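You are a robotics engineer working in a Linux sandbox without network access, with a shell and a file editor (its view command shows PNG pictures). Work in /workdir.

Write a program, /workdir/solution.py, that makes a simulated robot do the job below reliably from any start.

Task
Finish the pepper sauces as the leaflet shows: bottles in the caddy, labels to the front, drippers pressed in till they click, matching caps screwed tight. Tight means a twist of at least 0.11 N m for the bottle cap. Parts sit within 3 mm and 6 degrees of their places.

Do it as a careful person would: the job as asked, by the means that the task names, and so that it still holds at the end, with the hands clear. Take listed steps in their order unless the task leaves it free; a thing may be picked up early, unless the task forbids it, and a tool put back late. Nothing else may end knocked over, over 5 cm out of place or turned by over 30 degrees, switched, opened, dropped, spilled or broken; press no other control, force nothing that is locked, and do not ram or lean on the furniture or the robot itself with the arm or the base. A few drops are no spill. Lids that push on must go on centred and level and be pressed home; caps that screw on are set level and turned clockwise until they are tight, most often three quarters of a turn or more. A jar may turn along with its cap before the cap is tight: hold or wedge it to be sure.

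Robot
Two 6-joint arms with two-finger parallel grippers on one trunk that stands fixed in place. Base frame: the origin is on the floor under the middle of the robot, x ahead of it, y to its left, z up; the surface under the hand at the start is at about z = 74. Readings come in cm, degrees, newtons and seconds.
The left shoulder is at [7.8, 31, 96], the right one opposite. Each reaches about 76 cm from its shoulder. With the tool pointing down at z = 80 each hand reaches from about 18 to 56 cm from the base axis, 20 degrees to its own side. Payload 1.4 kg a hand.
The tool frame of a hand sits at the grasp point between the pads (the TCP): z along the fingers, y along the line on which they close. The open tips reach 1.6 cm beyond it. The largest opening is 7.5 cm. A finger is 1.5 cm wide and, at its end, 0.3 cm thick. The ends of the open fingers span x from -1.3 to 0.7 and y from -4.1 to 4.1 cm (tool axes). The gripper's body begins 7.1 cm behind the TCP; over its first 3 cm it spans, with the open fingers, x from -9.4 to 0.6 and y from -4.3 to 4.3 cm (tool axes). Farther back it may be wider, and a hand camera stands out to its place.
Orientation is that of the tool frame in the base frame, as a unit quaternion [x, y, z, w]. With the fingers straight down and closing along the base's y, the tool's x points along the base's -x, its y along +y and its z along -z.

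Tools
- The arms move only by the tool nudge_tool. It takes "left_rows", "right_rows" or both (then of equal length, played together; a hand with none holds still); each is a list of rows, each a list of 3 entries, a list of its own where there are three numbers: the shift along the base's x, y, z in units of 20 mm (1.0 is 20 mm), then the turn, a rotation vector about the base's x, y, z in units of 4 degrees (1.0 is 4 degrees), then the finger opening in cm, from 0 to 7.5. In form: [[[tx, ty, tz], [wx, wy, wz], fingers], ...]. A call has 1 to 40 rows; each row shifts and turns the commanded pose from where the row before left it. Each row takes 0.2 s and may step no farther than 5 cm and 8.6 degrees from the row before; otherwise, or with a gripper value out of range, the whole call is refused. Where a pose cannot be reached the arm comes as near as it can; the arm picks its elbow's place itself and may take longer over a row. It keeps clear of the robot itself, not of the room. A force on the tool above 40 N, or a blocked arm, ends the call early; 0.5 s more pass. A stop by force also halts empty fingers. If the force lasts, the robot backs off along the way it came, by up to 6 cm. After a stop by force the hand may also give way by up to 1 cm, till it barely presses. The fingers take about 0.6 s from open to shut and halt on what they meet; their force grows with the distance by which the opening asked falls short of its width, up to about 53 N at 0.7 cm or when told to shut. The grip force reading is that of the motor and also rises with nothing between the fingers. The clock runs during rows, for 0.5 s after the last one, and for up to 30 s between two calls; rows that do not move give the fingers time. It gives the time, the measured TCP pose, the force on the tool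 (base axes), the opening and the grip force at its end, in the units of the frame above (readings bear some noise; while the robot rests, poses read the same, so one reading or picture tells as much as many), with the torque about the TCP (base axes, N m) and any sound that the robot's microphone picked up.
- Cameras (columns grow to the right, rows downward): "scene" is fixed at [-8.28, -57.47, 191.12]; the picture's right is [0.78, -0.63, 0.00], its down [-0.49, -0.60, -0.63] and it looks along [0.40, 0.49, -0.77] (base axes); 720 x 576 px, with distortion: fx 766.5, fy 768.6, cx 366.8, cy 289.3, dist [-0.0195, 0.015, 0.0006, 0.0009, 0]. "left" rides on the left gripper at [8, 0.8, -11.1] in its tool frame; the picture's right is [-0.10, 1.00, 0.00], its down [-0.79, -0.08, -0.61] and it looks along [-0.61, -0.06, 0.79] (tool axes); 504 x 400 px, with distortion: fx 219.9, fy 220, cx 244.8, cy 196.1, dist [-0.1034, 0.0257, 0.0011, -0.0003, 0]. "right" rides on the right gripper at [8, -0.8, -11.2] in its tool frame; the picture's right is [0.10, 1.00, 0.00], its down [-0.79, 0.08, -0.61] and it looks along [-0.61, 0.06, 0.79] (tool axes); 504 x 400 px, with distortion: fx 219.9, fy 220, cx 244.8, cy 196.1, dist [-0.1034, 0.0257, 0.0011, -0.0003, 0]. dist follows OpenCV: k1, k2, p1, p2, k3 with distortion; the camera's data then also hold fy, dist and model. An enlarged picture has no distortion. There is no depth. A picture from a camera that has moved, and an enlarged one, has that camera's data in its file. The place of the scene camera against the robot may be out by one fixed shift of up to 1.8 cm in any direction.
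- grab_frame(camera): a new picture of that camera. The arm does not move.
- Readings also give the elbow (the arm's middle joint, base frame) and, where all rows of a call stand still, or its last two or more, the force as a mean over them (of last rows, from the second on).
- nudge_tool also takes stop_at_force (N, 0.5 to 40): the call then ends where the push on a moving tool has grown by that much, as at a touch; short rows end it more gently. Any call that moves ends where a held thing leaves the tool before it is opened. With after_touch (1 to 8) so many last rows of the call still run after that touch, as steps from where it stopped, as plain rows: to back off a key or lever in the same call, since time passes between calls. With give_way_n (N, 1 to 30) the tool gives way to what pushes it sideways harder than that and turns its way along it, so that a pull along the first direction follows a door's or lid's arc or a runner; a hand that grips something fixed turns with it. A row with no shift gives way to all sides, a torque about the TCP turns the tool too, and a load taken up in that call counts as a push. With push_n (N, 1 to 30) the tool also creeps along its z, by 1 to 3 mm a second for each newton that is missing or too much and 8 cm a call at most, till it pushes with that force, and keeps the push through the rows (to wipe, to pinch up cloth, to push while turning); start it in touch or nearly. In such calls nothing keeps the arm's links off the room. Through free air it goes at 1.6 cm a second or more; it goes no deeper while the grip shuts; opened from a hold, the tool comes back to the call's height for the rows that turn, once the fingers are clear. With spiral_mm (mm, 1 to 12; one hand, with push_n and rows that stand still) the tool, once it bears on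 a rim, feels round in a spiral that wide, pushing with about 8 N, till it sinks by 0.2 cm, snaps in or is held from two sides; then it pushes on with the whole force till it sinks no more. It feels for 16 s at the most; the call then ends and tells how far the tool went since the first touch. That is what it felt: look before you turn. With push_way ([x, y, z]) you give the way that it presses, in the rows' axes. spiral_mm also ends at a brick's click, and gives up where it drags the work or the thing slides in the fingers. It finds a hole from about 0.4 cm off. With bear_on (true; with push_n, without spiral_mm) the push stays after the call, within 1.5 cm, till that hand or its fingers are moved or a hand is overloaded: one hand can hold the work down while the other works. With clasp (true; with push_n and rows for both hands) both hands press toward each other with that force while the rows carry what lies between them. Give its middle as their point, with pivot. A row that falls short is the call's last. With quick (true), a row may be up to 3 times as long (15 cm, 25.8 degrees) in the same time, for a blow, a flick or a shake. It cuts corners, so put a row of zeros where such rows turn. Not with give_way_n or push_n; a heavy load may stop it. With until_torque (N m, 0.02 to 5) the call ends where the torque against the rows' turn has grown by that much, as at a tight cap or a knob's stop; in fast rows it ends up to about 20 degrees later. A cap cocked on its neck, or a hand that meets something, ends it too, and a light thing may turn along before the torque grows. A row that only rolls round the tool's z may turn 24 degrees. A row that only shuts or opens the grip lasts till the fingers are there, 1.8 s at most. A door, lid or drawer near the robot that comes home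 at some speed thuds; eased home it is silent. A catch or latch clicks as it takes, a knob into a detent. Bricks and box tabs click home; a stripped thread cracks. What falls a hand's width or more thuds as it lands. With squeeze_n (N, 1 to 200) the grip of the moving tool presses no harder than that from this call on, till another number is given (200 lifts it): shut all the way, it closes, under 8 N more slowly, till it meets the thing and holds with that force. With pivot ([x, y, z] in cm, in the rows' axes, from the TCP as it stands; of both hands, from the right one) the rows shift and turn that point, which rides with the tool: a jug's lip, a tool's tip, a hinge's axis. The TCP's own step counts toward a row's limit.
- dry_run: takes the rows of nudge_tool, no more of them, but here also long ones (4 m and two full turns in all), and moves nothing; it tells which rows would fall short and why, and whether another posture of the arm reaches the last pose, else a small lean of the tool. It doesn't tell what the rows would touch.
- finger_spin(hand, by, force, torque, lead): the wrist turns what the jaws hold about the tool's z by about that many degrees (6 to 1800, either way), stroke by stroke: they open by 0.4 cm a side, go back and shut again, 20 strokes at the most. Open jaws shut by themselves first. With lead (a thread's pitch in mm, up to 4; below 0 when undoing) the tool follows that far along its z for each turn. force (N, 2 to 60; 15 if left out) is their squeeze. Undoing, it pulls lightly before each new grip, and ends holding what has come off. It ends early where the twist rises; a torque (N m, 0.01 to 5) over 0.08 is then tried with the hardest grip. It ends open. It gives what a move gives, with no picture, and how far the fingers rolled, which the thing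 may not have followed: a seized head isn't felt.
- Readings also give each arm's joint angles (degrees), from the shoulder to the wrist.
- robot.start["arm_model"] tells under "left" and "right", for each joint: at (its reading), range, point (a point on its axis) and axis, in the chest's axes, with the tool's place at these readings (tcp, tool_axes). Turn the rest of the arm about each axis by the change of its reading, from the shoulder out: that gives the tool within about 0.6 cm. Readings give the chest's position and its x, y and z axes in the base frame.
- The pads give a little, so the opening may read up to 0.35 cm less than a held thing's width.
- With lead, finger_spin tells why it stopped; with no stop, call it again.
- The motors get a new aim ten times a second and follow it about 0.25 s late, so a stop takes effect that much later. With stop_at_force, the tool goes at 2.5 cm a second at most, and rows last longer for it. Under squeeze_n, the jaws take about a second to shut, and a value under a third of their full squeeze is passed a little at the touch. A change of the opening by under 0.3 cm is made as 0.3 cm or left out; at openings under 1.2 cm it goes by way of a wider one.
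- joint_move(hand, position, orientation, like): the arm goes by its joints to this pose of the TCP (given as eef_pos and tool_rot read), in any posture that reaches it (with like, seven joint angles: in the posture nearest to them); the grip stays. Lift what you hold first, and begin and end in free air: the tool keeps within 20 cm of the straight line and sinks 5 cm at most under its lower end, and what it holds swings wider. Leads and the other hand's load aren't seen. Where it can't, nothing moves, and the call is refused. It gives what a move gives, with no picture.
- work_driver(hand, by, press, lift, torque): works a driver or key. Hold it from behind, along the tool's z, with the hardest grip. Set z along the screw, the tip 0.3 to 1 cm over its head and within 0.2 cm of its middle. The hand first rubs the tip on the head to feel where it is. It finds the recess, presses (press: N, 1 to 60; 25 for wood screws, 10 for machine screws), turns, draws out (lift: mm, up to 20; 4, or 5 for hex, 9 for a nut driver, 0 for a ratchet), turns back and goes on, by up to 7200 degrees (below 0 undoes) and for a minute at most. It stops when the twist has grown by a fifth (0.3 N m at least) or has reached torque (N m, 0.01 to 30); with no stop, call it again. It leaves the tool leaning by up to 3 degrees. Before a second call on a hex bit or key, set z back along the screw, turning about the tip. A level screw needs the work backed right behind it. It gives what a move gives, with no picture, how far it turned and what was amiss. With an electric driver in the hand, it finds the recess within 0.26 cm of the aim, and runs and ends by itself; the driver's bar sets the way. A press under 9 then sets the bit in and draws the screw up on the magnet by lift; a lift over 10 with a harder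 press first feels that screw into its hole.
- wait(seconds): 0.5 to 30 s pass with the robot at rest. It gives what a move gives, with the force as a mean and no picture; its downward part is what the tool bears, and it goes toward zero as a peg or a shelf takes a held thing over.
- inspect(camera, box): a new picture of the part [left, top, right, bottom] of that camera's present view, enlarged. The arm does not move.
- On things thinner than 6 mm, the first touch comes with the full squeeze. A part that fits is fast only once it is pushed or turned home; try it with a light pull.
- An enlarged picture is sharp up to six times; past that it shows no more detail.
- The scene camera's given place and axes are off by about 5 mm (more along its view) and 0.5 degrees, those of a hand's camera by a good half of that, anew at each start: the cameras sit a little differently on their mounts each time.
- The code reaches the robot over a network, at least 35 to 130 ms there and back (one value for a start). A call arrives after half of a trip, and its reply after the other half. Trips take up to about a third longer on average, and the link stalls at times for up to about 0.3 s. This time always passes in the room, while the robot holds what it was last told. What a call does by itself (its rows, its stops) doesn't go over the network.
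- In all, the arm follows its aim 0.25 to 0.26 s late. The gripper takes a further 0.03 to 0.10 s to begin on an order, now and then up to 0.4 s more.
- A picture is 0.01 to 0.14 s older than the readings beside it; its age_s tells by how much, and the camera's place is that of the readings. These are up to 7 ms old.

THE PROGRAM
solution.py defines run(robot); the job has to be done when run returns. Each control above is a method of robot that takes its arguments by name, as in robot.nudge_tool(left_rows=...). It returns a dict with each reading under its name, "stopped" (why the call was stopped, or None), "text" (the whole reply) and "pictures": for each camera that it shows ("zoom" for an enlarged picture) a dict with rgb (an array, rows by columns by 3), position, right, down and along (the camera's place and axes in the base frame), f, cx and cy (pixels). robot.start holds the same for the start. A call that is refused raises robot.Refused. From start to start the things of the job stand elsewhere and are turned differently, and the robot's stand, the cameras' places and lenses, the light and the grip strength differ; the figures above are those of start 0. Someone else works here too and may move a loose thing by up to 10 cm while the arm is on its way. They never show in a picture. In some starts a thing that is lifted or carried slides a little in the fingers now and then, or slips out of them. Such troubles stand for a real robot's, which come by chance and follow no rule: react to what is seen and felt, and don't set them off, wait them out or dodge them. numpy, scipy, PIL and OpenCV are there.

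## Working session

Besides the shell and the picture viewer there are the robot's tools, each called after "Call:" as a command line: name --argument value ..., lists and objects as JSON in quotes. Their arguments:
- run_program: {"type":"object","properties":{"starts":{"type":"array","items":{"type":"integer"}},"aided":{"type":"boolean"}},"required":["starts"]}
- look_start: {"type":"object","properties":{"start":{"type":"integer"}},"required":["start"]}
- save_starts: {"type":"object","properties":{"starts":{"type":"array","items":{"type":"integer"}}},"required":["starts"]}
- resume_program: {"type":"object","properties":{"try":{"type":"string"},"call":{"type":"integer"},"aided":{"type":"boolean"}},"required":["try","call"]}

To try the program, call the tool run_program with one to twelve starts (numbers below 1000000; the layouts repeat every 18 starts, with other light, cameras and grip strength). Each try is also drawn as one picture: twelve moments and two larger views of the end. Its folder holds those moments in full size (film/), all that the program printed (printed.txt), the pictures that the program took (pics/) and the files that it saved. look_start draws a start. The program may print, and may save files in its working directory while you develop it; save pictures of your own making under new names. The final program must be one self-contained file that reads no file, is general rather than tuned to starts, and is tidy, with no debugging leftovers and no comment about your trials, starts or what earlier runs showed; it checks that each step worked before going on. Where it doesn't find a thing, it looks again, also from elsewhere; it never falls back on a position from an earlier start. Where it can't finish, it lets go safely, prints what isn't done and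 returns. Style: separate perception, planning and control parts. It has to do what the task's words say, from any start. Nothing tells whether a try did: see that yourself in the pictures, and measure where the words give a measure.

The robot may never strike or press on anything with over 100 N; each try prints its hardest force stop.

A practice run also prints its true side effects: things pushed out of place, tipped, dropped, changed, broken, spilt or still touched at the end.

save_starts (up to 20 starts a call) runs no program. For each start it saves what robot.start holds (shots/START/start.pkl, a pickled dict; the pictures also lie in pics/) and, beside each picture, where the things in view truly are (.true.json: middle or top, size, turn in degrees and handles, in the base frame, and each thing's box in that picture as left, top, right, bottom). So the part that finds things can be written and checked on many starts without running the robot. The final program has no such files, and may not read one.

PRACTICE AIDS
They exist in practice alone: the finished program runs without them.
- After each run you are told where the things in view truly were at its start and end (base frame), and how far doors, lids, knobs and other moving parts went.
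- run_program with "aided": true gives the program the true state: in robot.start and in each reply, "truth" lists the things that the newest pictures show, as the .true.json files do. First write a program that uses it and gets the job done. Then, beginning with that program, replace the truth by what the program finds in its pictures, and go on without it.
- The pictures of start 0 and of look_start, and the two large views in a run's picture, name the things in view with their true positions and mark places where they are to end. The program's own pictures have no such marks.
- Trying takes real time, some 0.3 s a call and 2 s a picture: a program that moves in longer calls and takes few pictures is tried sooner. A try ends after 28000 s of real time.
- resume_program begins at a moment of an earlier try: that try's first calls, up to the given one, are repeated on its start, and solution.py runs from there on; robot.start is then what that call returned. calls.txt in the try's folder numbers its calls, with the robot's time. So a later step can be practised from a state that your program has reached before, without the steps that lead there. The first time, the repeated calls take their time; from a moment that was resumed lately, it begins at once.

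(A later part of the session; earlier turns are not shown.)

```bash
cd /workdir/dev; cat src/d_control.py
```

```text
# ======================================================================================
# Control: moving the soft arms, and their cameras
# ======================================================================================

FRICTION = np.array([0.4, 1.0, 0.85, 0.62, 0.5, 0.52])  # degrees that an aim leads before a joint follows
SLIP = np.array([0.15, 0.25, 0.3, 0.2, 0.18, 0.2])      # how unevenly it follows then
STIFFNESS = np.array([80, 80, 80, 10, 10, 10])          # N m for each radian that a joint yields


class Arm:
    """One arm. Its readings are off by a lean and a shift that it learns from what its camera sees."""

    def __init__(self, robot, side):
        start = robot.start
        self.robot, self.side = robot, side
        chest = pose(start["chest position"], np.array(start["chest axes"]).T)
        self.kinematics = Kinematics(start["arm_model"][side], chest)
        self.joints, self.lead = self.kinematics.rest, np.zeros(6)
        self.error, self.doubt = np.zeros(6), np.diag([2.5, 2.5, 3.0, 1.0, 1.0, 0.8]) ** 2
        self.opening, self.load, self.snapped = OPEN, None, False
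        self.outward = 1 if side == "left" else -1
        self.parking = hand_pose([27, 30 * self.outward, 102], 0, 6)
        self.take(start)
        picture = start["pictures"][side]
        self.given_mount = self.mount = inv(self.kinematics.tool) @ camera_pose(picture)
        self.lens = picture["f"], np.array([picture["cx"], picture["cy"]]), np.array(picture["rgb"].shape[1::-1])
        self.wood = wood_colour(View(picture, camera_pose(picture)))
        self.calibrated, self.stands, self.sightings = False, [], ([], [])

    # ---- readings ----

    def take(self, reply):
        side = self.side
        self.width, self.stopped = reply[side + "_grip_width"], reply["stopped"]
        self.listen(reply)
        self.read = pose(reply[side + "_eef_pos"], Rotation.from_quat(reply[side + "_tool_rot"]).as_matrix())
        rounded = np.array(reply[side + "_joint angles"])[JOINTS]
        joints = self.kinematics.inverse(self.read, rounded)
        joints = rounded if np.isnan(joints).any() else joints
        self.lead, self.joints = self.lead - (joints - self.joints), joints
        self.force = np.array(reply[side + "_force"])
        self.twist = reply[side + "_torque"][2]     # N m against a turn that is clockwise from above

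    def listen(self, reply):
        heard = [line for line in reply["text"].splitlines() if "heard" in line]
        self.snapped |= any("snap" in line or "click" in line for line in heard)

    def lean_terms(self, tool):
        """The tool's turn for each of the errors: about the arm's radius, across it, and in roll."""
        radial = about_z(self.kinematics.radial(apply(tool, [-4.5, 0, -16])))
        return np.concatenate([radial[..., :2], tool[..., :3, 2:3]], -1)

    def corrected(self, tool, sign=1):
        lean = turn(sign * self.lean_terms(tool) @ self.error[:3])
        return pose(place_of(tool) + sign * self.error[3:], lean @ tool[..., :3, :3])

    @property
    def pose(self):
        return self.corrected(self.read)

    @property
    def lean_doubt(self):
        return np.sqrt(np.diag(self.doubt)[:2].max())

    @property
    def holding(self):
        return self.load is not None and self.width > GRIPS[self.load.shape].width - 0.7

    def solve(self, target, slack=0.002):
        return self.kinematics.inverse(self.corrected(target, -1), slack=slack)

    def balls(self, joints):
        """The tool's pose, and balls (x, y, z, radius) that cover the camera, the wrist and the forearm."""
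        tool, _, points = self.kinematics.forward(joints)
        tool = self.corrected(tool)
        forearm = np.moveaxis(np.linspace(points[..., 2, :], points[..., 3, :], 5), 0, -2)
        middles = np.concatenate([apply(tool, [[8.7, 0, -12], [3, 0, -12], [-4.4, 0, -12]]), points[..., 4:5, :], forearm], -2)
        radii = np.broadcast_to([3.2, 2, 5, 5.3, 5, 5, 5, 5, 5], middles.shape[:-1])
        return tool, np.concatenate([middles, radii[..., None]], -1)

    def learn(self, fit, place, doubt):
        """Refine the errors from a thing that truly stands upright at `place`, give or take `doubt` sideways.
        Gives its pose anew."""
        in_hand = inv(self.pose) @ fit.frame
        terms, lever = self.lean_terms(self.read), place_of(fit.frame - self.pose)
        rows = np.block([[terms[:2], np.zeros((2, 3))], [np.radians(np.cross(terms.T, lever)).T, np.eye(3)]])
        seen = np.r_[np.degrees(np.cross(fit.frame[:3, 2], UP))[:2], place - place_of(fit.frame)]
        noise = np.diag((np.r_[0.4, 0.4, doubt, doubt, 0.15] + 2 * fit.spread[[3, 4, 0, 1, 2]]) ** 2)
        self.doubt = self.doubt + np.diag([0.3, 0.3, 0.05, 0.15, 0.15, 0.12]) ** 2
        gain = self.doubt @ rows.T @ inv(rows @ self.doubt @ rows.T + noise)
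        self.error, self.doubt = self.error + gain @ seen, self.doubt - gain @ rows @ self.doubt
        return self.pose @ in_hand

    # ---- pictures ----

    def view(self, points=None, border=1.0):
        """A picture enlarged round the points, with the hand's own parts marked as blind."""
        f, centre, size = self.lens
        low, high = np.zeros(2), size * [1.0, 0.8]
        if points is not None:
            local = apply(inv(self.pose @ self.mount), points)
            depth = np.maximum(local[:, 2:], 3.0)
            pixels, pad = f * local[:, :2] / depth + centre, f * border / depth
            half = np.maximum(((pixels + pad).max(0) - (pixels - pad).min(0)) / 2, 30)
            middle = ((pixels + pad).max(0) + (pixels - pad).min(0)) / 2
            half = np.minimum(half, size / 2)
            middle = np.clip(middle, half, size - half)
            low, high = middle - half, middle + half
        reply = self.robot.inspect(camera=self.side, box=np.r_[low, high].tolist())
        picture = reply["pictures"]["zoom"]
        self.listen(reply)
        view = View(picture, self.pose @ self.mount, self.wood)
        grow = 2 * int(view.f * (0.004 if self.calibrated else 0.025) + 2) + 1
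        view.blind = cv2.dilate(view.silhouette(hand_shape(round(self.width, 1)), self.pose), np.ones((grow, grow), np.uint8))
        return view

    def calibrate(self):
        """Find where the camera truly sits on the hand, from the tips of the open fingers.
        A tip may blend into what lies behind it, so each has to be seen alike from two places."""
        if self.calibrated or self.width < OPEN - 0.1 or any(apart(self.pose, stand) < 2 for stand in self.stands):
            return
        self.stands.append(self.pose)
        tips = np.array([[0.52, sign * (OPEN / 2 + 0.13), FINGERTIP] for sign in (-1, 1)])
        view = self.view(apply(self.pose, tips), 2)
        for sightings, tip in zip(self.sightings, apply(self.pose, tips)):
            ray = fingertip_ray(view, tip)
            sightings += [] if ray is None else [ray @ self.pose[:3, :3]]
        if all(self.sightings):
            rays, discord = zip(*map(consensus, self.sightings))
            place, miss = crossing(tips, rays)
            if miss < 0.08 and norm(place - place_of(self.given_mount)) < 2:
                self.mount, self.calibrated = pose(place, self.mount[:3, :3]), max(discord) < 0.003

    # ---- moves ----

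    def send(self, aims, sense=None, still=3, **options):
        """Lead the joints through the aims, one row each. `sense` tells which way the joints then
        run through free air: what they lag beyond their friction is sag, and is made up for from then on."""
        start = self.joints
        poses = self.kinematics.forward(np.array([start + self.lead, *aims]))[0]
        rows = []
        for a, b in zip(poses, poses[1:]):
            shift, spin = b[:3, 3] - a[:3, 3], turn_of(b @ inv(a))
            parts = int(max(norm(shift) / 4.9, norm(spin) / 8.5)) + 1
            rows += [[(shift / parts / 2).tolist(), (spin / parts / 4).tolist(), self.opening]] * parts
        rows += [[[0, 0, 0], [0, 0, 0], self.opening]] * still
        if aims:
            self.lead = aims[-1] - start
        for first in range(0, len(rows), 40):
            self.take(self.robot.nudge_tool(**{self.side + "_rows": rows[first:first + 40]}, **options))
            if self.stopped:
                self.lead = np.zeros(6)
                if "stop_at_force" not in options or "left the tool" in self.stopped:
                    raise Trouble(f"the {self.side} arm was stopped: {self.stopped}")
                return False
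        if sense is not None:
            moved = (sense != 0) & (np.abs(self.joints - start) > 0.3)
            self.lead = np.clip(self.lead + 0.6 * moved * (sense * FRICTION - self.lead), -1.7 * FRICTION, 1.7 * FRICTION)
        return True

    def follow(self, path, free=True, **options):
        """Go through joint positions, each aim leading by the friction that its joint has to overcome."""
        aims, last, sense, run = [], self.joints, np.clip(self.lead / FRICTION, -0.6, 0.6), np.zeros(6)
        for joints in path:
            step = np.where(np.abs(joints - last) > SLIP, joints - last, 0)
            run = np.where(step * run < 0, step, run + step)
            sense, last = np.where(step != 0, np.sign(step), sense), last + step
            aims.append(last + sense * FRICTION)
        aims[-1] = aims[-1] + (path[-1] - last) * (run != 0)
        return self.send(aims, np.sign(run) * (np.abs(run) > 0.8) if free else None, **options)

    def run(self, tools, **options):
        path = self.solve(tools, 0.8)
        if np.isnan(path).any():
            raise Trouble(f"a pose is out of the {self.side} arm's reach")
        return self.follow(path, **options)

    def within_reach(self, tools):
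        """Joints for the poses along a way, as far as the arm can follow it."""
        path = self.solve(tools, 0.5)
        return path[~np.isnan(path.cumsum(0)[:, 0])]

    def lift(self, height):
        self.follow([self.joints, *self.within_reach(self.kinematics.straight(self.pose, shifted(self.pose, height * UP), 1.0))])

    def line(self, target, step=2.5, **options):
        """Go straight to a pose, with gentle ends."""
        return self.run(self.kinematics.straight(self.pose, target, step), **options)

    def miss(self, target, point):
        """How far a point riding on the tool, and the tool's turn, are from their target."""
        return np.r_[apply(target, point) - apply(self.pose, point), turn_of(target @ inv(self.pose))]

    def jacobian(self, point):
        jacobian = self.kinematics.forward(self.joints)[1]
        jacobian[:3] += np.radians(np.cross(jacobian[3:].T, self.pose[:3, :3] @ point)).T
        return jacobian

    def jog(self, step, free=True, **options):
        """Move some joints a little; the others are eased, so that no jolt shakes them loose."""
        sense = np.sign(step)
        urge = np.maximum(FRICTION + np.abs(step), np.minimum(self.lead * sense, 1.7 * FRICTION) + np.maximum(np.abs(step), 0.2))
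        aim = self.joints + np.where(step == 0, np.clip(self.lead, -0.3 * FRICTION, 0.3 * FRICTION), sense * urge)
        count = int(np.abs(step).max() / 0.6) + 1
        first = aim - step * (1 - 1 / count)
        aims = [first + (aim - first) * k / max(count - 1, 1) for k in range(count)]
        return self.send(aims, sense if free else None, **options)

    def trim(self, target, point, weights, free):
        """One fine step, by as few joints as will do, for each of them sticks and slips."""
        jacobian, wanted = weights @ self.jacobian(point), weights @ self.miss(target, point)
        choices = []
        for used in itertools.product((False, True), repeat=6):
            step, used = np.zeros(6), np.array(used)
            step[used] = np.linalg.lstsq(jacobian[:, used], wanted, rcond=None)[0]
            if used.any():
                choices.append((norm(jacobian @ step - wanted) ** 2 + norm(jacobian * SLIP * used) ** 2, step))
        step = min(choices, key=lambda choice: choice[0])[1]
        self.jog(step * 5 / max(np.abs(step).max(), 5), free)

    def settle(self, target, point=(0, 0, 0), across=0.08, height=0.25, tries=8, free=True, way=-UP):
        """Trim till the readings put the point within `height` of its level, and within `across` of the line that
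        runs through its target along `way`. Tells whether they do."""
        weights = np.diag([1, 1, across / height, 0.045, 0.045, 0.045])
        weights[:2, 2] = way[:2]
        for left in range(tries, -1, -1):
            miss = self.miss(target, point)
            if norm((weights @ miss)[:2]) < across and abs(miss[2]) < height and norm(miss[3:]) < 2.0:
                return True
            if left == 0 or norm(miss[:3]) > 3 or norm(miss[3:]) > 12:
                break
            self.trim(target, point, weights, free)
        return False

    def reach(self, target, point=(0, 0, 0), **tolerances):
        """Go slowly to a pose that is near, and settle there."""
        miss = self.miss(target, point)
        if (norm(miss[:3]) > 0.6 or norm(miss[3:]) > 4) and not self.line(target, 1.0, stop_at_force=25):
            raise Trouble(f"the {self.side} hand has met something")
        return self.settle(target, point, **tolerances)

    def arc(self, point):
        """Where a point riding on the tool goes for each cm that the shoulder alone lowers it."""
        way = self.jacobian(point)[:3, SHOULDER]
        return way / -way[2]

    def dip(self, depth, point):
        """The step of the shoulder that lowers a point. With the other joints at rest, its path is a sure one."""
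        return np.eye(6)[SHOULDER] * -depth / self.jacobian(point)[2, SHOULDER]

    def sink(self, depth, point):
        """Lower gently by the shoulder, till that depth is made good or something holds the tool up."""
        goal = self.pose[2, 3] - depth
        self.jog(self.dip(min(depth, 0.6), point), free=False)
        for _ in range(9):
            before = self.pose[2, 3]
            if before > goal + 0.1:
                self.send([self.joints + self.lead + self.dip(min(0.55, before - goal + 0.1), point)])
            if self.pose[2, 3] <= goal + 0.1 or (before - self.pose[2, 3] < 0.15 and self.force[2] > 6.5) or self.force[2] > 12:
                break

    def give(self, force, point):
        """How far the joints yield while a point riding on the tool exerts a force."""
        return np.degrees(np.degrees(force @ self.jacobian(point)[:3]) / 100 / STIFFNESS)

    def press(self, point):
        """Press straight down, harder and harder, till something clicks. Each joint is led by just what it yields,
        so that the hand neither tips nor strays."""
        start = self.joints
        for force in range(6, 31, 3):
            if not self.snapped and self.force[2] < 32:
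                self.send([start + self.give(-force * UP, point)], still=2)
        return self.snapped

    def push(self, tools):
        """Push something light along with the fingertips, a step at a time. Each aim makes up for what the joints
        yielded before, so that the tips keep their height."""
        way = place_of(tools[1] - tools[0])
        lead = self.give(5 * way / norm(way) + UP, FINGERTIP * UP)
        for joints in self.within_reach(tools):
            if not self.send([joints + lead], still=2, stop_at_force=20) or norm(self.force) > 20:
                raise Trouble(f"the {self.side} hand cannot push any farther")
            lead += 0.6 * (joints - self.joints)

    def sweep(self, tools, idle=None, limit=np.inf):
        """Turn the hand through poses a few at a time, and one by one while it meets resistance, till the twist is
        `limit` beyond the idle readings. Gives the poses at which it halted, and the twists there."""
        steps, twists = [0], [0.0]
        while steps[-1] < len(tools) - 1 and twists[-1] < limit:
            step = min(steps[-1] + (1 if twists[-1] > limit / 3 else 3), len(tools) - 1)
            self.run(tools[steps[-1] + 1:step + 1], free=False)
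            steps.append(step)
            twists.append(self.twist - (0 if idle is None else idle[step]))
        return steps[1:], twists[1:]

    def relax(self):
        """Take the aim back to where the arm is, so that it does not lunge when the fingers let go."""
        self.send([self.joints])

    def grip(self, opening, squeeze=None):
        self.opening = float(opening)
        self.send([], still=4, **({} if squeeze is None else {"squeeze_n": squeeze}))
        return self.width
```

```bash
cd /workdir/dev; cat src/e_looking.py
```

```text
STANDS = (((27, 30, 102), 0, 6), ((30, 14, 102), 0, 18), ((30, 30, 102), 0, 28), ((36, 20, 104), -25, 25),
          ((26, 8, 102), 30, 15), ((32, 32, 104), 20, 20))      # for the left hand: place, heading and tilt


class Crew:
    """Both arms with their cameras. One arm works at a time, while the other is parked."""

    def __init__(self, robot):
        self.arms = [Arm(robot, "left"), Arm(robot, "right")]
        self.scene = Scene()
        self.space = Space(self.scene, self.arms)
        self.planner = Planner(self.scene, self.space, self.arms)

    # ---- getting about ----

    def park(self, arm):
        if norm(place_of(arm.pose - arm.parking)) > 3:
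            self.travel(arm, arm.parking)

    def travel(self, arm, target):
        path = self.space.way(arm, target)
        if path is None:
            raise Trouble(f"the {arm.side} arm has no clear way")
        arm.follow(path)

    def move(self, arm, target):
        self.park(self.arms[arm is self.arms[0]])
        self.travel(arm, target)

    def take_stand(self, arm, place, heading, tilt):
        self.move(arm, hand_pose(np.multiply(place, [1, arm.outward, 1]), heading * arm.outward, tilt))
        arm.calibrate()

    # ---- measuring ----

    def measure(self, arm, thing, reaches, guess=None, yaws=(-20, 0, 20)):
        """Fit a loose thing round where it is believed to be, reaching farther while the fit is poor.
        Tells whether it is there."""
        scene, guess, found = self.scene, thing.pose if guess is None else guess, []
        for rider in scene.things:
            if rider.seated and rider.base is thing:
                rider.local = rider.seat

        def examine(frame, reach):
            view = arm.view(apply(frame, thing.shape.corners), reach + 1)
            if thing.astray and reach > 2:
                return scene.identify(view, thing, frame, reach, arm.lean_doubt), view
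            return scene.examine(view, thing, frame, reach, yaws if thing.shape.period and reach > 2 else (0,), arm.lean_doubt), view

        expected = thing.shape
        for reach in reaches:
            thing.shape = expected
            fit, view = examine(guess, reach)
            if reach > 2 and fit.score > 0.45 and not (reach < 5 and fit.sure):
                fit, view = examine(fit.frame, 0.6)
            found.append((fit, view, thing.shape))
            if fit.sure:
                break
        fit, view, thing.shape = max(found, key=lambda one: one[0].merit() - 0.01 * apart(one[0].frame, guess))
        if not scene.bears_out(view, thing, fit, not thing.known or apart(fit.frame, guess) > 5, np.sqrt(arm.doubt[5, 5])):
            thing.shape = expected
            return False
        stayed = thing.known and not thing.astray and apart(fit.frame, thing.pose) < 3.5
        if thing.shape.kind is BOTTLE and not (stayed and abs(wrap(yaw_of(fit.frame) - yaw_of(thing.pose))) < 25):
            thing.faces[:] = 0
        place = place_of(thing.shape.resting(place_of(thing.pose if stayed else fit.frame)))
        thing.put(levelled(arm.learn(fit, place, thing.doubt if stayed else 99), thing.shape.middle))
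        thing.doubt, thing.sought = 0.3 + 0.03 * norm(place - arm.pose[:3, 3]) + np.sqrt(arm.doubt[3, 3]), 0
        view.frame = arm.pose @ arm.mount
        if thing.shape in (BOTTLE, CADDY):
            scene.read_faces(view, thing)
        return True

    def close_up(self, arm, thing, view=None):
        """Refine the pose of a thing that is held, or close before the hand. Tells whether it is there."""
        view = view or arm.view(apply(thing.pose, thing.shape.corners), 1)
        fit = self.scene.track_held(view, thing, arm.pose) if thing.carrier is arm else self.scene.track_standing(view, thing)
        if fit.share < 0.45 or (thing.seated and apart(fit.frame, thing.carrier.pose @ thing.seat) > (1.6 if fit.share > 0.8 else 0.9)):
            return False
        thing.put(fit.frame, thing.carrier)
        return True

    # ---- searching ----

    def scan(self, arm, before=None):
        """Look for the missing things in a wide view from where the hand is."""
        view = arm.view()
        for thing in self.scene.missing():
            view.frame = arm.pose @ arm.mount
            period = thing.shape.period
            for seed in seeds(view, thing, [other for other in self.scene.things if other.known]):
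                if before is not None:
                    seed = seed @ spun(yaw_of(before) - period / 2)
                if self.measure(arm, thing, [5 if period < 180 else 8], seed, range(0, period, 15)):
                    break

    def search(self, before=None):
        """Look from one stand after another till nothing is missing."""
        scene = self.scene
        for stands in (STANDS[:3], STANDS[3:]):
            for arm in self.arms:
                for stand in stands:
                    if scene.missing():
                        self.take_stand(arm, *stand)
                        self.scan(arm, before)
        missing = scene.missing()
        for thing in missing:
            thing.sought += 1
        if missing:
            raise Trouble("not found: " + ", ".join(thing.name for thing in missing))
        self.space.fence()

    def look(self, arm, thing, radius=0.6):
        """Measure a loose thing. If it is not where it was, the step has to start over."""
        before = thing.pose
        if not self.measure(arm, thing, [reach for reach in (0.6, 3, 11) if reach >= radius]):
            raise Moved(thing)
        if apart(before, thing.pose) > 4.5:
            self.space.fence()
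            raise Trouble(f"the {thing.name} has been moved")

    def find_again(self, thing):
        before, faces = thing.pose, thing.faces.copy()
        thing.forget()
        self.scan(min(self.arms, key=lambda arm: apart(arm.pose, before)), before)
        self.search(before)
        if thing is self.scene.caddy:
            thing.faces = faces

    def visit(self, thing, faces=False, tried=()):
        """Look at a thing from a good point of view; gives the arm that did."""
        views = [(*self.planner.vantage(arm, thing, faces, tried), arm) for arm in self.arms]
        cost, tool, arm = min(views, key=lambda view: view[0] + apart(view[2].pose, thing.pose) / 20)
        if not np.isfinite(cost):
            raise Trouble(f"no view of the {thing.name}")
        if arm.load is None:
            arm.opening = OPEN
        self.move(arm, tool)
        arm.calibrate()
        self.look(arm, thing.base, 3)
        return arm

    def read_front(self, thing):
        """Look at a bottle or at the caddy from further sides, to make out which is its front. Tells whether that is clear."""
        tried = []
        while thing.front is None and len(tried) < 4:
            arm = self.visit(thing, True, tried)
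            tried.append(place_of(arm.pose @ arm.mount))
        if thing.front is None and (thing.faces.max() < -0.5 or thing.faces.max() > 0.5):
            thing.faces[:] = 0
        return thing.front is not None

    def survey(self):
        """Find all the parts and the table's near edge."""
        scene = self.scene
        for arm in self.arms:
            arm.calibrate()
            self.travel(arm, arm.parking)
        for arm in self.arms:
            arm.calibrate()
        self.search()
        for arm, stand in itertools.product(self.arms, STANDS[1:]):
            if not arm.calibrated:
                self.take_stand(arm, *stand)
        for thing in (*scene.bottles.values(), scene.rest, *scene.caps.values(), scene.caddy):
            arm = self.visit(thing)
        nearest = min(apply(thing.pose, thing.shape.foot)[:, 0].min() for thing in scene.loose())
        self.move(arm, hand_pose([30, 10 * arm.outward, 102], 0, 10))
        scene.near_edge = table_edge(arm.view(), nearest - 1)
        self.space.taken = self.space.occupied()
        self.space.fence()
        if not self.read_front(scene.caddy):
            raise Trouble("the front of the caddy cannot be made out")
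```

```bash
cd /workdir/dev; sed -n 1,235p src/f_job.py
```

```text
# ======================================================================================
# The job: handling the parts, step by step
# ======================================================================================

TIGHT = 0.2         # N m beyond what the arm's own friction reads: nearly twice what the task asks for
COCKED, RUN_IN = 200, 630       # a cap that resists before the first of these turns is cocked; by the second it is due to


class Job(Crew):

    def __init__(self, robot):
        super().__init__(robot)
        self.refused = robot.Refused
        self.home = self.bench = None       # where the caddy stood at first, and where it is worked on

    # ---- taking and leaving ----

    def approach(self, arm, thing, grip, grasp):
        """Bring the open fingers round a thing, looking on the way, and shut them."""
        arm.opening, faced = grip.opening, thing.shape is BOTTLE and thing.front is not None
        self.planner.failed.append(thing.pose @ grasp)
        self.move(arm, thing.pose @ grasp @ pose([0, 0, -grip.stops[0]]))
        self.look(arm, thing.base, 3)
        if np.isinf(self.planner.approach_cost(arm, thing, grip, thing.pose @ grasp)):
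            raise Trouble(f"the {thing.name} stands elsewhere than planned for")
        for back in grip.stops[1:]:
            arm.reach(thing.pose @ grasp @ pose([0, 0, -back]), across=0.12, height=0.2 if back < 1 else 0.4, free=back > 0)
            if thing.shape.radius > 4 or back > 2:
                self.look(arm, thing.base)
            if thing.shape.radius < 4 and back < 3 and not self.close_up(arm, thing):
                raise Moved(thing.base)
        arm.reach(thing.pose @ grasp, across=0.12, height=0.18, tries=4, free=thing.shape.kind is not DRIPPER)
        if norm(arm.miss(thing.pose @ grasp, np.zeros(3))[:3]) > 0.9:
            raise Trouble(f"the {arm.side} hand does not get to the {thing.name}")
        if faced and thing.front is None:
            raise Trouble(f"the {thing.name} has been turned")
        if not grip.fits(arm.grip(0, grip.squeeze)):
            raise Trouble(f"the fingers missed the {thing.name}")
        self.planner.failed.pop()

    def pick(self, arm, thing, grasp):
        """Lift a thing. A bottle that slides down till the fingers barely hold its body is set back."""
        self.approach(arm, thing, GRIPS[thing.shape], grasp)
        stand, depth = thing.pose, (arm.pose - thing.pose)[2, 3]
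        thing.put(stand, arm)
        arm.load, arm.snapped = thing, False
        arm.line(shifted(arm.pose, 2 * UP), 0.5)
        self.feel_load(arm)
        if thing.shape is BOTTLE and (arm.pose - thing.pose)[2, 3] > depth + 1.0:
            self.land(arm, BOTTLE, stand, 0, 0.5)
            raise Trouble(f"the {thing.name} slid in the fingers")

    def feel_load(self, arm, view=None):
        """Make sure that the load is still held, and see how it lies in the hand."""
        if not arm.holding:
            raise Trouble(f"the {arm.load.name} slipped out")
        if not self.close_up(arm, arm.load, view):
            raise Trouble(f"the {arm.load.name} has shifted in the hand")

    def let_go(self, arm, opening, back):
        arm.relax()
        arm.grip(opening)
        arm.load = None
        self.withdraw(arm, back)

    def withdraw(self, arm, back):
        """Draw back along the fingers, swinging them forward if the arm cannot rise so far."""
        for swing in (0, 8, 16, 24):
            target = arm.pose @ pose(rotation=turn([0, -swing, 0])) @ pose([0, 0, -back])
            if arm.kinematics.margin(arm.solve(target)) > 0:
                break
        arm.line(target, 1.5)

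    def land(self, arm, lie, frame, short, height):
        """Lower the load from a height to its pose on the table, by feel, and leave it."""
        thing, grip = arm.load, GRIPS[arm.load.shape]
        tool = frame @ landing(thing, lie, short)
        arm.reach(shifted(tool, height * UP), across=0.3)
        arm.line(shifted(tool, -0.8 * UP), 0.3, free=False, stop_at_force=10)
        arm.relax()
        thing.put(lie.resting(place_of(arm.pose @ inv(tool) @ frame), yaw_of(arm.pose @ inv(tool) @ frame)))
        thing.shape, thing.astray = lie, bool(thing.shape.lean or lie.lean or short or height > 1)
        self.let_go(arm, grip.opening, grip.stops[0])

    def put_down(self, arm, holder=None, seat=None):
        """Set the load down on the table, with a view to its seat if that is given."""
        thing = arm.load
        lie, frame, short = self.planner.stopover(arm, holder, seat)
        self.move(arm, shifted(frame, 3.5 * UP) @ landing(thing, lie, short))
        if not arm.holding:
            raise Trouble(f"the {thing.name} slipped out")
        self.land(arm, lie, frame, short, 1 if self.close_up(arm, thing) else 3.5)

    def rescue(self, thing):
        """Carry a small fallen part from an awkward place to open table. Tells whether there is a way to."""
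        choice = thing.shape.lean and thing.shape.kind is not BOTTLE and self.planner.rescue(thing)
        if not choice:
            return False
        arm, grip, grasp, frame = choice
        self.approach(arm, thing, grip, grasp)
        thing.put(thing.pose, arm)
        arm.load, tool = thing, frame @ inv(thing.local)
        arm.lift(2)
        self.move(arm, shifted(tool, 2.5 * UP))
        arm.reach(shifted(tool, UP), across=0.3)
        arm.line(shifted(tool, -0.8 * UP), 0.3, free=False, stop_at_force=10)
        thing.put(frame)
        thing.astray = True
        self.let_go(arm, grip.opening, grip.stops[0])
        return True

    def empty_hands(self, keep=None):
        for arm in self.arms:
            if arm.load not in (None, keep):
                self.put_down(arm)

    def fetch(self, thing, holder, seat):
        """Get a thing into a hand that can set it in its seat, which is a function of the labels read.
        Gives the arm and the seat, turned to suit it."""
        self.empty_hands(keep=thing)
        self.bring_caddy_near()
        for stopovers in range(6):
            if thing.carrier not in self.arms:
                if thing.astray:
                    self.visit(thing)
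                    thing.astray = False
                if thing.shape is BOTTLE:
                    self.read_front(thing)
                choice = self.planner.grasp(thing, holder, seat(), 3 * stopovers)
                if choice is None and self.rescue(thing):
                    continue
                if choice is None:
                    self.space.widen()
                    raise Trouble(f"the {thing.name} cannot be grasped")
                self.pick(choice[1], thing, choice[2])
            arm = thing.carrier
            chosen = self.planner.seating(arm, holder, seat(), 2 + 3 * stopovers)
            if chosen is not None:
                return arm, chosen
            self.put_down(arm, holder, seat())
        raise Trouble(f"the {thing.name} cannot be brought to its place")

    # ---- the caddy ----

    def slide(self, target):
        """Slide the empty caddy over the table to a pose; tells whether there is a grip for that."""
        caddy, choice = self.scene.caddy, self.planner.slide_grip(target)
        if choice is None:
            return False
        arm, grip, grasp = choice
        self.approach(arm, caddy, grip, grasp)
        self.home = caddy.pose if self.home is None else self.home
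        held = inv(arm.pose) @ caddy.pose
        target = shifted(target, (caddy.pose - target)[2, 3] * UP)
        length = 6 * misfit(target, caddy.pose)
        path = arm.within_reach(glide(caddy.pose, target, np.arange(0.7, length + 1, 0.7) / length) @ inv(held))
        with self.escorting(arm, held):
            arm.follow([arm.joints, *path], free=False)
        self.let_go(arm, grip.opening, grip.stops[0])
        self.look(arm, caddy, 3)
        return True

    @contextlib.contextmanager
    def escorting(self, arm, held):
        """However the moves within end, the caddy has gone along, lying at `held` from the hand."""
        try:
            yield
        finally:
            frame = arm.pose @ held
            self.scene.caddy.put(upright(place_of(frame), yaw_of(frame), self.scene.caddy.pose[2, 3]))

    def bring_caddy_near(self):
        caddy = self.scene.caddy
        if not self.scene.riders(caddy) and (self.bench is None or misfit(self.bench, caddy.pose) > 0.6):
            self.empty_hands()
            for spot in itertools.islice(self.planner.caddy_spots(), 40):
                if misfit(spot, caddy.pose) < 0.2 or self.slide(spot):
                    break
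            self.bench = caddy.pose

    def put_caddy_back(self):
        caddy = self.scene.caddy
        for _ in range(5):
            left, cargo = misfit(self.home, caddy.pose), [thing for thing in self.scene.things if thing.base is caddy]
            choice = left > 0.75 and (self.planner.way_back(caddy.pose, self.home, 0.55, cargo)
                                      or self.planner.way_back(caddy.pose, self.home, left - 0.2, cargo))
            if not choice:
                break
            arm, arm.opening, tool, motion = choice
            self.move(arm, caddy.pose @ tool @ STANDOFF)
            self.look(arm, caddy, 3)
            arm.reach(caddy.pose @ inv(motion[1]) @ tool, across=0.4, height=0.3)
            with self.escorting(arm, inv(tool)):
                arm.push(caddy.pose @ motion @ tool)
            arm.relax()
            arm.line(arm.pose @ STANDOFF, 1.5)
            self.look(arm, caddy, 3)
        if misfit(self.home, caddy.pose) > 0.9:
            raise Trouble("the caddy is not back in its place")

    # ---- the three steps of the leaflet ----

    def see_seat(self, arm, holder):
        """Measure the held thing and what is to take it; a bottle's neck in the same picture."""
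        thing = arm.load
        if holder is self.scene.caddy:
            self.feel_load(arm)
            self.look(arm, holder)
        else:
            view = arm.view(np.vstack([apply(holder.pose, NECK.corners), apply(thing.pose, thing.shape.corners)]), 0.5)
            self.feel_load(arm, view)
            if not self.close_up(arm, holder, view):
                raise Moved(self.scene.caddy)

    def hover(self, arm, holder, entry, height, across):
        """Bring the held thing to where the shoulder alone will lower it to `entry`, a pose on the holder.
        Tells whether a picture then bears that out."""
        thing = arm.load

        def aim():
            point = apply(thing.local, thing.shape.bottom)
            return shifted(holder.pose @ entry, -arm.arc(point) * height) @ inv(thing.local), point

        way = arm.arc(aim()[1])
        arm.reach(*aim(), across=across, height=0.3, tries=10, way=way)
        self.see_seat(arm, holder)
        miss = arm.miss(*aim())
        return norm(miss[:2] + way[:2] * miss[2]) < 0.12

    @staticmethod
    def has_entered(thing, holder, seat):
        return (thing.pose - holder.pose @ seat)[2, 3] < ENTRY[thing.shape] - 0.35 and apart(thing.pose, holder.pose @ seat) < 0.8
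```

```bash
cd /workdir/dev; sed -n 236,460p src/f_job.py; cat trace.py
```

```text
    def insert(self, arm, holder, seat, depth=np.inf):
        """Lower the held thing toward its seat, by at most `depth` from where it begins to go in.
        A camera is least sure of distance, so if the thing catches it is tried nearer and farther."""
        thing = arm.load
        entry, heights = shifted(seat, ENTRY[thing.shape] * UP), HOVERS[thing.shape]
        self.move(arm, shifted(holder.pose @ entry, heights[0] * UP) @ inv(thing.local))
        self.look(arm, self.scene.caddy, 3)
        self.hover(arm, holder, entry, heights[1], 0.25)
        self.hover(arm, holder, entry, heights[2], 0.12)
        ahead = about_z(heading_of(arm.pose) - yaw_of(holder.pose))[:, 0]
        for nudge in (0, 0, -0.15, 0.15):
            any(self.hover(arm, holder, shifted(entry, nudge * ahead), heights[3], 0.07) for _ in range(3))
            point = apply(thing.local, thing.shape.bottom)
            arm.sink((thing.pose - holder.pose @ entry)[2, 3] + min(depth, ENTRY[thing.shape]), point)
            arm.relax()
            self.see_seat(arm, holder)
            if self.has_entered(thing, holder, seat) or (arm.snapped and thing.shape is DRIPPER):
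                return
            arm.jog(arm.dip(-0.6, point))
        raise Trouble(f"the {thing.name} does not go into its place")

    @staticmethod
    def press_home(arm):
        """Press the held dripper in till it clicks. The fingertips may meet the bottle's rim first, so they then take it higher up."""
        dripper, grip = arm.load, GRIPS[DRIPPER]
        if arm.press(place_of(dripper.local)):
            return
        arm.relax()
        frame = dripper.pose
        arm.grip(grip.width + 0.9)
        arm.jog(arm.dip(min(place_of(dripper.local)[2] - 2.25, 0) - 0.05, place_of(dripper.local)))
        arm.grip(0)
        dripper.put(frame, arm)
        if not (arm.holding and arm.press(place_of(dripper.local))):
            raise Trouble("the dripper did not click")

    def check_seated(self, thing, arm):
        """Make sure by sight, if need be from elsewhere, that a part sits where it belongs."""
        tried = []
        for _ in range(3):
            if arm is None or tried:
                arm = self.visit(thing, tried=tried)
            view = arm.view(apply(thing.pose, thing.shape.corners), 2.5)
            tried.append(view.eye)
            if thing.shape is not BOTTLE:
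                self.close_up(arm, thing.carrier, view)
            if self.close_up(arm, thing, view) and abs((thing.local - thing.seat)[2, 3]) < 0.9:
                return
        raise Trouble(f"the {thing.name} does not sit in its place")

    def set_bottle(self, colour):
        caddy, bottle, arm = self.scene.caddy, self.scene.bottles[colour], None
        if bottle.carrier is not caddy:
            arm, seat = self.fetch(bottle, caddy, lambda: self.scene.pocket(colour))
            self.insert(arm, caddy, seat, 1.1)
            arm.line(shifted(caddy.pose @ seat, -1.2 * UP) @ inv(bottle.local), 0.4, free=False, stop_at_force=10)
            if (bottle.pose - caddy.pose @ seat)[2, 3] > 0.9:
                raise Trouble(f"the {bottle.name} sticks in its pocket")
            bottle.sit(caddy, seat)
            self.let_go(arm, 5.4, 8)
            self.look(arm, caddy)
        self.check_seated(bottle, arm)

    def set_dripper(self, colour):
        scene, bottle, seat, arm = self.scene, self.scene.bottles[colour], pose(BOTTLE_TOP * UP), None
        begun = scene.riders(bottle) + [thing for thing in scene.drippers if thing.carrier in self.arms]
        spare = [thing for thing in scene.drippers if thing.known and thing.carrier in (scene.rest, None)]
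        if not begun + spare:
            raise Trouble("no dripper is left")
        dripper = begun[0] if begun else min(spare, key=lambda thing: (self.planner.grasp(thing, bottle, seat) or [np.inf])[0])
        if dripper.carrier is not bottle:
            arm, seat = self.fetch(dripper, bottle, lambda: seat)
            try:
                self.insert(arm, bottle, seat)
                self.press_home(arm)
            finally:
                if arm.snapped:     # pulling at it now would lift the bottle
                    dripper.sit(bottle, seat)
                    self.let_go(arm, GRIPS[DRIPPER].opening, 4)
        self.check_seated(dripper, arm)

    def set_cap(self, colour):
        bottle, cap = self.scene.bottles[colour], self.scene.caps[colour]
        if cap.carrier is not bottle:
            arm, seat = self.fetch(cap, bottle, lambda: pose(CAP_LOOSE * UP))
            try:
                self.insert(arm, bottle, seat)
            finally:
                if self.has_entered(cap, bottle, seat):    # its thread may have caught
                    cap.sit(bottle, seat)
                    self.let_go(arm, GRIPS[CAP].opening, 4)
        self.check_seated(cap, self.tighten(cap))

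    def tighten(self, cap):
        """Turn a cap clockwise, stroke by stroke, till it resists. Gives the arm that did."""
        choice, grip = self.planner.stroke(cap), GRIPS[CAP]
        if choice is None:
            raise Trouble(f"the {cap.name} is out of reach for turning")
        arm, tilt, headings = choice
        first, middle, last = headings[[0, len(headings) // 2, -1]]

        def at(heading, swing=0, back=0):
            return hand_pose(apply(cap.pose, grip.point), heading, tilt + swing) @ pose([0, 0, -back])

        def centre(*where):
            arm.reach(at(*where), across=0.15)
            if not self.close_up(arm, cap):
                raise Moved(self.scene.caddy)
            return cap.pose

        arm.opening = grip.opening
        self.move(arm, at(middle, 15, 6))
        self.look(arm, self.scene.caddy, 3)
        centre(middle, 15, 3.5)
        centre(middle)
        start = centre(first)
        idle = np.interp(np.arange(len(headings)), *arm.sweep(at(headings)))
        end, resisted = centre(last), 0
        for stroke in range(1300 // int(first - last)):
            cap.put(start, cap.carrier)     # the readings' error turns with the wrist, so the cap seems to move along a stroke
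            start = centre(first)
            drift = place_of(end - start) if stroke == 0 else drift
            arm.reach(at(first), across=0.1)
            if not grip.fits(arm.grip(0, grip.squeeze)):
                raise Trouble(f"the fingers missed the {cap.name}")
            steps, twists = arm.sweep(shifted(at(headings), np.linspace(-0.7 * UP, drift - 0.7 * UP, len(headings))), idle, TIGHT)
            cap.turned += first - headings[steps[-1]]
            arm.relax()
            arm.grip(grip.opening)
            resisted = resisted + 1 if twists[-1] >= TIGHT else 0
            if resisted > (cap.turned < RUN_IN):
                break
        arm.line(at(middle))
        self.withdraw(arm, 4)
        if not resisted or cap.turned < COCKED:
            raise Trouble(f"the {cap.name} " + ("sits cocked" if resisted else "does not get tight"))
        cap.sit(cap.carrier, pose(CAP_TIGHT * UP))
        return arm

    # ---- seeing it through ----

    def back_off(self, arm):
        """Get a hand, with what it still holds, clear of the things round it."""
        arm.relax()
        if arm.load is not None and not arm.holding:
            arm.load.forget()
            arm.load = None
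        if arm.load is None and arm.opening == 0:
            arm.grip(min(max(arm.width + 1.6, 4), OPEN))
        if arm.load is not None and arm.load.shape is BOTTLE:     # it may be in a pocket
            arm.lift(max(TABLE + CADDY_TOP + GRIPS[BOTTLE].point[2] + 1.5 - arm.pose[2, 3], 0))
        for _ in range(3):
            if self.space.clearance(arm, arm.joints[None], arm.width, arm.load)[0] > 1.2 and arm.pose[2, 3] > TABLE + 5:
                break
            if arm.load is None:
                self.withdraw(arm, 3.5)
            else:
                arm.lift(2.5)

    def recover(self, trouble):
        """Get the hands clear after a step that failed, and forget where a thing was that has got away."""
        for arm in self.arms:
            self.back_off(arm)
        if isinstance(trouble, Moved):
            self.find_again(trouble.thing)

    def attempt(self, *steps):
        """Do some steps, and start them over if one fails. Tells whether they are done."""
        for _ in range(6):
            try:
                for step in steps:
                    step()
                return True
            except (Trouble, self.refused) as trouble:
                print("Starting over:", trouble)
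                with contextlib.suppress(Trouble, self.refused):
                    self.recover(trouble)
        return False

    def finish(self):
        self.empty_hands()
        for arm in self.arms:
            self.park(arm)

    def assemble(self):
        """Go through the leaflet's steps, each for all three sauces. Gives what is not done."""
        stages = {"set the {} bottle in the caddy": self.set_bottle, "press a dripper into the {} bottle": self.set_dripper,
                  "screw the {} cap tight": self.set_cap}
        undone = [text.format(colour) for text in stages for colour in COLOURS]
        if self.attempt(self.survey):
            for text, step in stages.items():
                parts = self.scene.caps if step == self.set_cap else self.scene.bottles
                colours = sorted(COLOURS, key=lambda colour: self.planner.remoteness(parts[colour]) if parts[colour].known else 0)
                for colour in colours * 2:
                    if text.format(colour) in undone and self.attempt(self.search, functools.partial(step, colour)):
                        undone.remove(text.format(colour))
                if any(text.format(colour) in undone for colour in COLOURS):
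                    break
        return undone

    def do(self):
        """Gives the steps that are not done."""
        undone = self.assemble()
        self.attempt(self.empty_hands)
        if self.home is not None and not self.attempt(self.search, self.put_caddy_back):
            undone.append("put the caddy back")
        if not self.attempt(self.finish):
            undone.append("take the hands clear")
        return undone


def run(robot):
    undone = Job(robot).do()
    print("Not done: " + "; ".join(undone) if undone else "The pepper sauces are finished.")


# ---- development tracing (not part of the final program) ----
import time as _time; _t0=_time.time()
import pickle as _pk, collections as _co, traceback as _tb, builtins as _bi
from PIL import Image as _Im
np.set_printoptions(precision=2,suppress=True,linewidth=200)
_log=open('log.txt','w'); _S=dict(n=0,calls=0,clock=0,job=None,text='',truth={},force=None); _ring=_co.deque(maxlen=10)
def LOG(*a): _bi.print('[%d %.0f]'%(_S['calls'],_time.time()-_t0),*a,file=_log,flush=True)
_said=set()
def print(*a):
    LOG('PRINT',*a); t=' '.join(str(x) for x in a)[:110]
    if t not in _said and len(_said)<5: _said.add(t); _bi.print(t)
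def _draw(view,shape,frame,others,name):
    im=view.rgb.copy()
    im[cv2.morphologyEx(view.blind,cv2.MORPH_GRADIENT,np.ones((2,2),np.uint8))>0]=(90,90,255)
    for p in view.project(apply(frame,visible_edges(view,shape,frame,others)[0])): cv2.circle(im,(int(round(p[0])),int(round(p[1]))),0,(0,255,255),-1)
    cv2.putText(im,name,(4,14),0,0.5,(255,255,255),1); return im
def _nm(s):
    return [k for k,v in globals().items() if v is s and k.isupper()] or ['LIES[%s][%d]'%(_nm(s.kind)[0],LIES[s.kind].index(s))]
def _dump():
    while _ring:
        n,view,shape,guess,fit,others,wood,vf=_ring.popleft(); view.frame=vf
        nm=_nm(shape)
        _Im.fromarray(_draw(view,shape,fit.frame,others,'%d sh%.2f'%(n,fit.share))).save('v%04d.jpg'%n,quality=90)
        _pk.dump(dict(rgb=cv2.imencode('.png',view.rgb)[1],f=view.f,centre=view.centre,frame=view.frame,blind=cv2.imencode('.png',view.blind)[1],wood=wood,T=fit.frame,guess=guess,shape=nm,others=[(_nm(s),f) for s,f in others]),open('k%04d.pkl'%n,'wb'))
_last={}
_fe=fit_edges
def fit_edges(view,shape,guess,slack,others=(),*a,**k):
    f=_fe(view,shape,guess,slack,others,*a,**k); _last.update(view=view,shape=shape,guess=guess,fit=f,others=others); return f
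def _note(arm,view,shape,guess,fit,others):
    _S['n']+=1; _ring.append((_S['n'],view,shape,guess,fit,others,arm.wood if arm else None,view.frame))
    if ALL: _dump()
ALL=False
_ex=Scene.examine
def _examine(self,view,thing,guess,*a):
    f=_ex(self,view,thing,guess,*a); arm=min(_S['job'].arms,key=lambda a:norm(place_of(a.pose@a.mount)-view.eye))
    _note(arm,view,thing.shape,guess,f,self.around(thing,f.frame))
    LOG('  v%d examine'%_S['n'],arm.side[0],thing.name+(' L%d'%thing.shape.lean if thing.shape.lean else ''),'r%.1f sc %.2f sh %.2f n %d'%(a[0],f.score,f.share,f.count),'at',place_of(f.frame),'moved',place_of(f.frame-guess),'yaw %.1f tilt %.1f'%(yaw_of(f.frame),tilt_of(f.frame)),'err',arm.error.round(1))
    return f
Scene.examine=_examine
_cu=Crew.close_up
for _n in ('track_held','track_standing'):
    def _mk(f):
        def g(*a): r=f(*a); _last['fit']=r; return r
        return g
    setattr(Scene,_n,_mk(getattr(Scene,_n)))
def _close(self,arm,thing,*a,**k):
    g=thing.pose; ok=_cu(self,arm,thing,*a,**k); f=_last['fit']; _note(arm,_last['view'],_last['shape'],g,f,_last['others'])
    held=thing.carrier is arm
    LOG('  v%d close'%_S['n'],thing.name,'held' if held else '',ok,'sh %.2f n %d'%(f.share,f.count),'moved',place_of(f.frame-g),'turn',turn_of(f.frame@inv(g)).round(1),'tilt %.1f'%tilt_of(f.frame),'local',place_of(thing.local))
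    return ok
Crew.close_up=_close
_tk=Arm.take
def _take(self,reply):
    _tk(self,reply); _S['clock']=reply['clock']; _S['force']=np.array(reply[self.side+'_force'])
    ex=[l[:140] for l in reply['text'].split('\n') if 'heard' in l]
    if reply['stopped'] or ex: LOG('    reply',(reply['stopped'] or '')[:70],ex,'force',_S['force'],'width',self.width)
Arm.take=_take
def _wrap(cls,name,show=lambda self,r,*a,**k:'',before=False):
    f=getattr(cls,name)
    def g(self,*a,**k):
        if before: LOG(name,*[getattr(x,'name',getattr(x,'side',x if isinstance(x,str) else '')) for x in a])
        r=f(self,*a,**k); s=show(self,r,*a,**k)
        if s: LOG('   ',name,s)
        return r
    setattr(cls,name,g)
def _hp(T): return '%s h%.0f t%.0f'%(place_of(T).round(1),wrap(heading_of(T)),tilt_of(T))
for _n in 'rescue survey put_caddy_back set_bottle set_dripper set_cap tighten pick put_down slide read_front visit find_again insert check_seated finish'.split(): _wrap(Job,_n,before=True)
_wrap(Crew,'travel',lambda s,r,arm,T:arm.side[0]+' '+_hp(T)+' miss %s'%arm.miss(T,np.zeros(3))[:3])
_wrap(Arm,'settle',lambda s,r,T,point=(0,0,0),**k:'' if r else 'missed %s'%s.miss(T,np.array(point,float)))
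_wrap(Arm,'grip',lambda s,r,*a:'%s -> %.2f at %s'%(a,r,_hp(s.pose)))
_wrap(Arm,'sweep',lambda s,r,T,*a,**k:'%d %s miss %s F %s'%(r[0][-1],' '.join('%.0f'%(100*t) for t in r[1]),s.miss(T[r[0][-1]],np.zeros(3)),_S['force']))
_wrap(Job,'tighten',lambda s,r,c:'TURNED %.0f'%c.turned)
_wrap(Planner,'way_back',lambda s,r,A,T,tol,ig:tol!=0.45 and 'from %s %.0f goal %s %.0f '%(place_of(s.scene.caddy.pose),yaw_of(s.scene.caddy.pose),place_of(T),yaw_of(T))+(r and '%s %s by %s %.0f'%(r[0].side,_hp(s.scene.caddy.pose@r[2]),place_of(r[3][-1]),yaw_of(r[3][-1])) or 'none'))
_sk=Arm.sink
def _sink(s,d,p):
    z=s.pose[2,3]; c=_S['calls']; _sk(s,d,p); LOG('    SINK %s want %.2f got %.2f calls %d F %s'%(s.load.name,d,z-s.pose[2,3],_S['calls']-c,s.force))
Arm.sink=_sink
_pr=Arm.press
def _press(s,p):
    T=s.pose; c=_S['calls']; r=_pr(s,p); LOG('    PRESS',r,'calls',_S['calls']-c,'F',s.force,'moved',-s.miss(T,p),'t%.0f'%tilt_of(T)); return r
Arm.press=_press
_wrap(Arm,'push',lambda s,r,T:'miss %s F %s'%(s.miss(T[-1],FINGERTIP*UP),s.force))
_hv=Job.hover
def _hover(s,arm,holder,entry,h,a):
    c=_S['calls']; r=_hv(s,arm,holder,entry,h,a); th=arm.load; d=apply(th.pose,th.shape.bottom)-apply(holder.pose@entry,th.shape.bottom); w=arm.arc(apply(th.local,th.shape.bottom))
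    LOG('    HOVER %s h%.2f %s calls %d at entry %s z %.2f tilt %.1f'%(th.name,h,r,_S['calls']-c,((d+w*d[2])@about_z(heading_of(arm.pose)))[:2],d[2],tilt_of(th.pose))); return r
Job.hover=_hover
_he=Job.has_entered
def _ent(th,holder,entry):
    r=_he(th,holder,entry); LOG('    ENTERED',th.name,r,place_of(th.pose-holder.pose@entry),'tilt %.1f'%tilt_of(th.pose))
    if not r: _dump()
    return r
Job.has_entered=staticmethod(_ent)
_cal=Arm.calibrate
def _calib(s):
    n=len(s.stands); _cal(s)
    if len(s.stands)>n: LOG('    calibrate',s.side,s.calibrated,place_of(s.mount-s.given_mount),[len(x) for x in s.sightings],['%.4f'%consensus(x)[1] for x in s.sightings if x])
Arm.calibrate=_calib
_wrap(Scene,'read_faces',lambda s,r,v,t:str(t.faces))
_wrap(Job,'survey',lambda s,r:'edge %.1f'%s.scene.near_edge)
_wrap(Planner,'grasp',lambda s,r,t,*a:r and '%.1f %s %s'%(r[0],r[1].side,_hp(t.pose@r[2])))
_wrap(Planner,'stopover',lambda s,r,*a:'L%d %s %.0f short %.0f'%(r[0].lean,place_of(r[1]),yaw_of(r[1]),r[2]))
_wrap(Scene,'identify',lambda s,r,v,t,*a:'%s L%d sh %.2f sc %.2f'%(t.name,t.shape.lean,r.share,r.score))
_wrap(Planner,'stroke',lambda s,r,t:r and '%s t%.0f %.0f %.0f'%(r[0].side,r[1],r[2][0],r[2][-1]))
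_wrap(Planner,'slide_grip',lambda s,r,T:'to %s %.0f strain %.1f '%(place_of(T),yaw_of(T),s.strain(T))+(r and '%s %s'%(r[0].side,_hp(s.scene.caddy.pose@r[2])) or 'none'))
_rec=Job.recover
def _recover(self,t): LOG('RECOVER',t,''.join(_tb.format_list(_tb.extract_tb(t.__traceback__)[1:])).count('\n') and [f.name+':%d'%f.lineno for f in _tb.extract_tb(t.__traceback__) if f.name!='g']); _dump(); return _rec(self,t)
Job.recover=_recover
_ji=Job.__init__
def _init(self,robot):
    _S['job']=self
    class P:
        start=robot.start; Refused=robot.Refused
        def __getattr__(_,n):
            def call(**k):
                _S['calls']+=1; return getattr(robot,n)(**k)
            return call
    _ji(self,P())
Job.__init__=_init
_run=run
def run(robot):
    try: _run(robot)
    except Exception:
        LOG(_tb.format_exc()); _dump(); raise
    finally: _bi.print('wall %.0f cpu %.0f fits %d'%(_time.time()-_t0,_time.process_time(),_S['n']))
```

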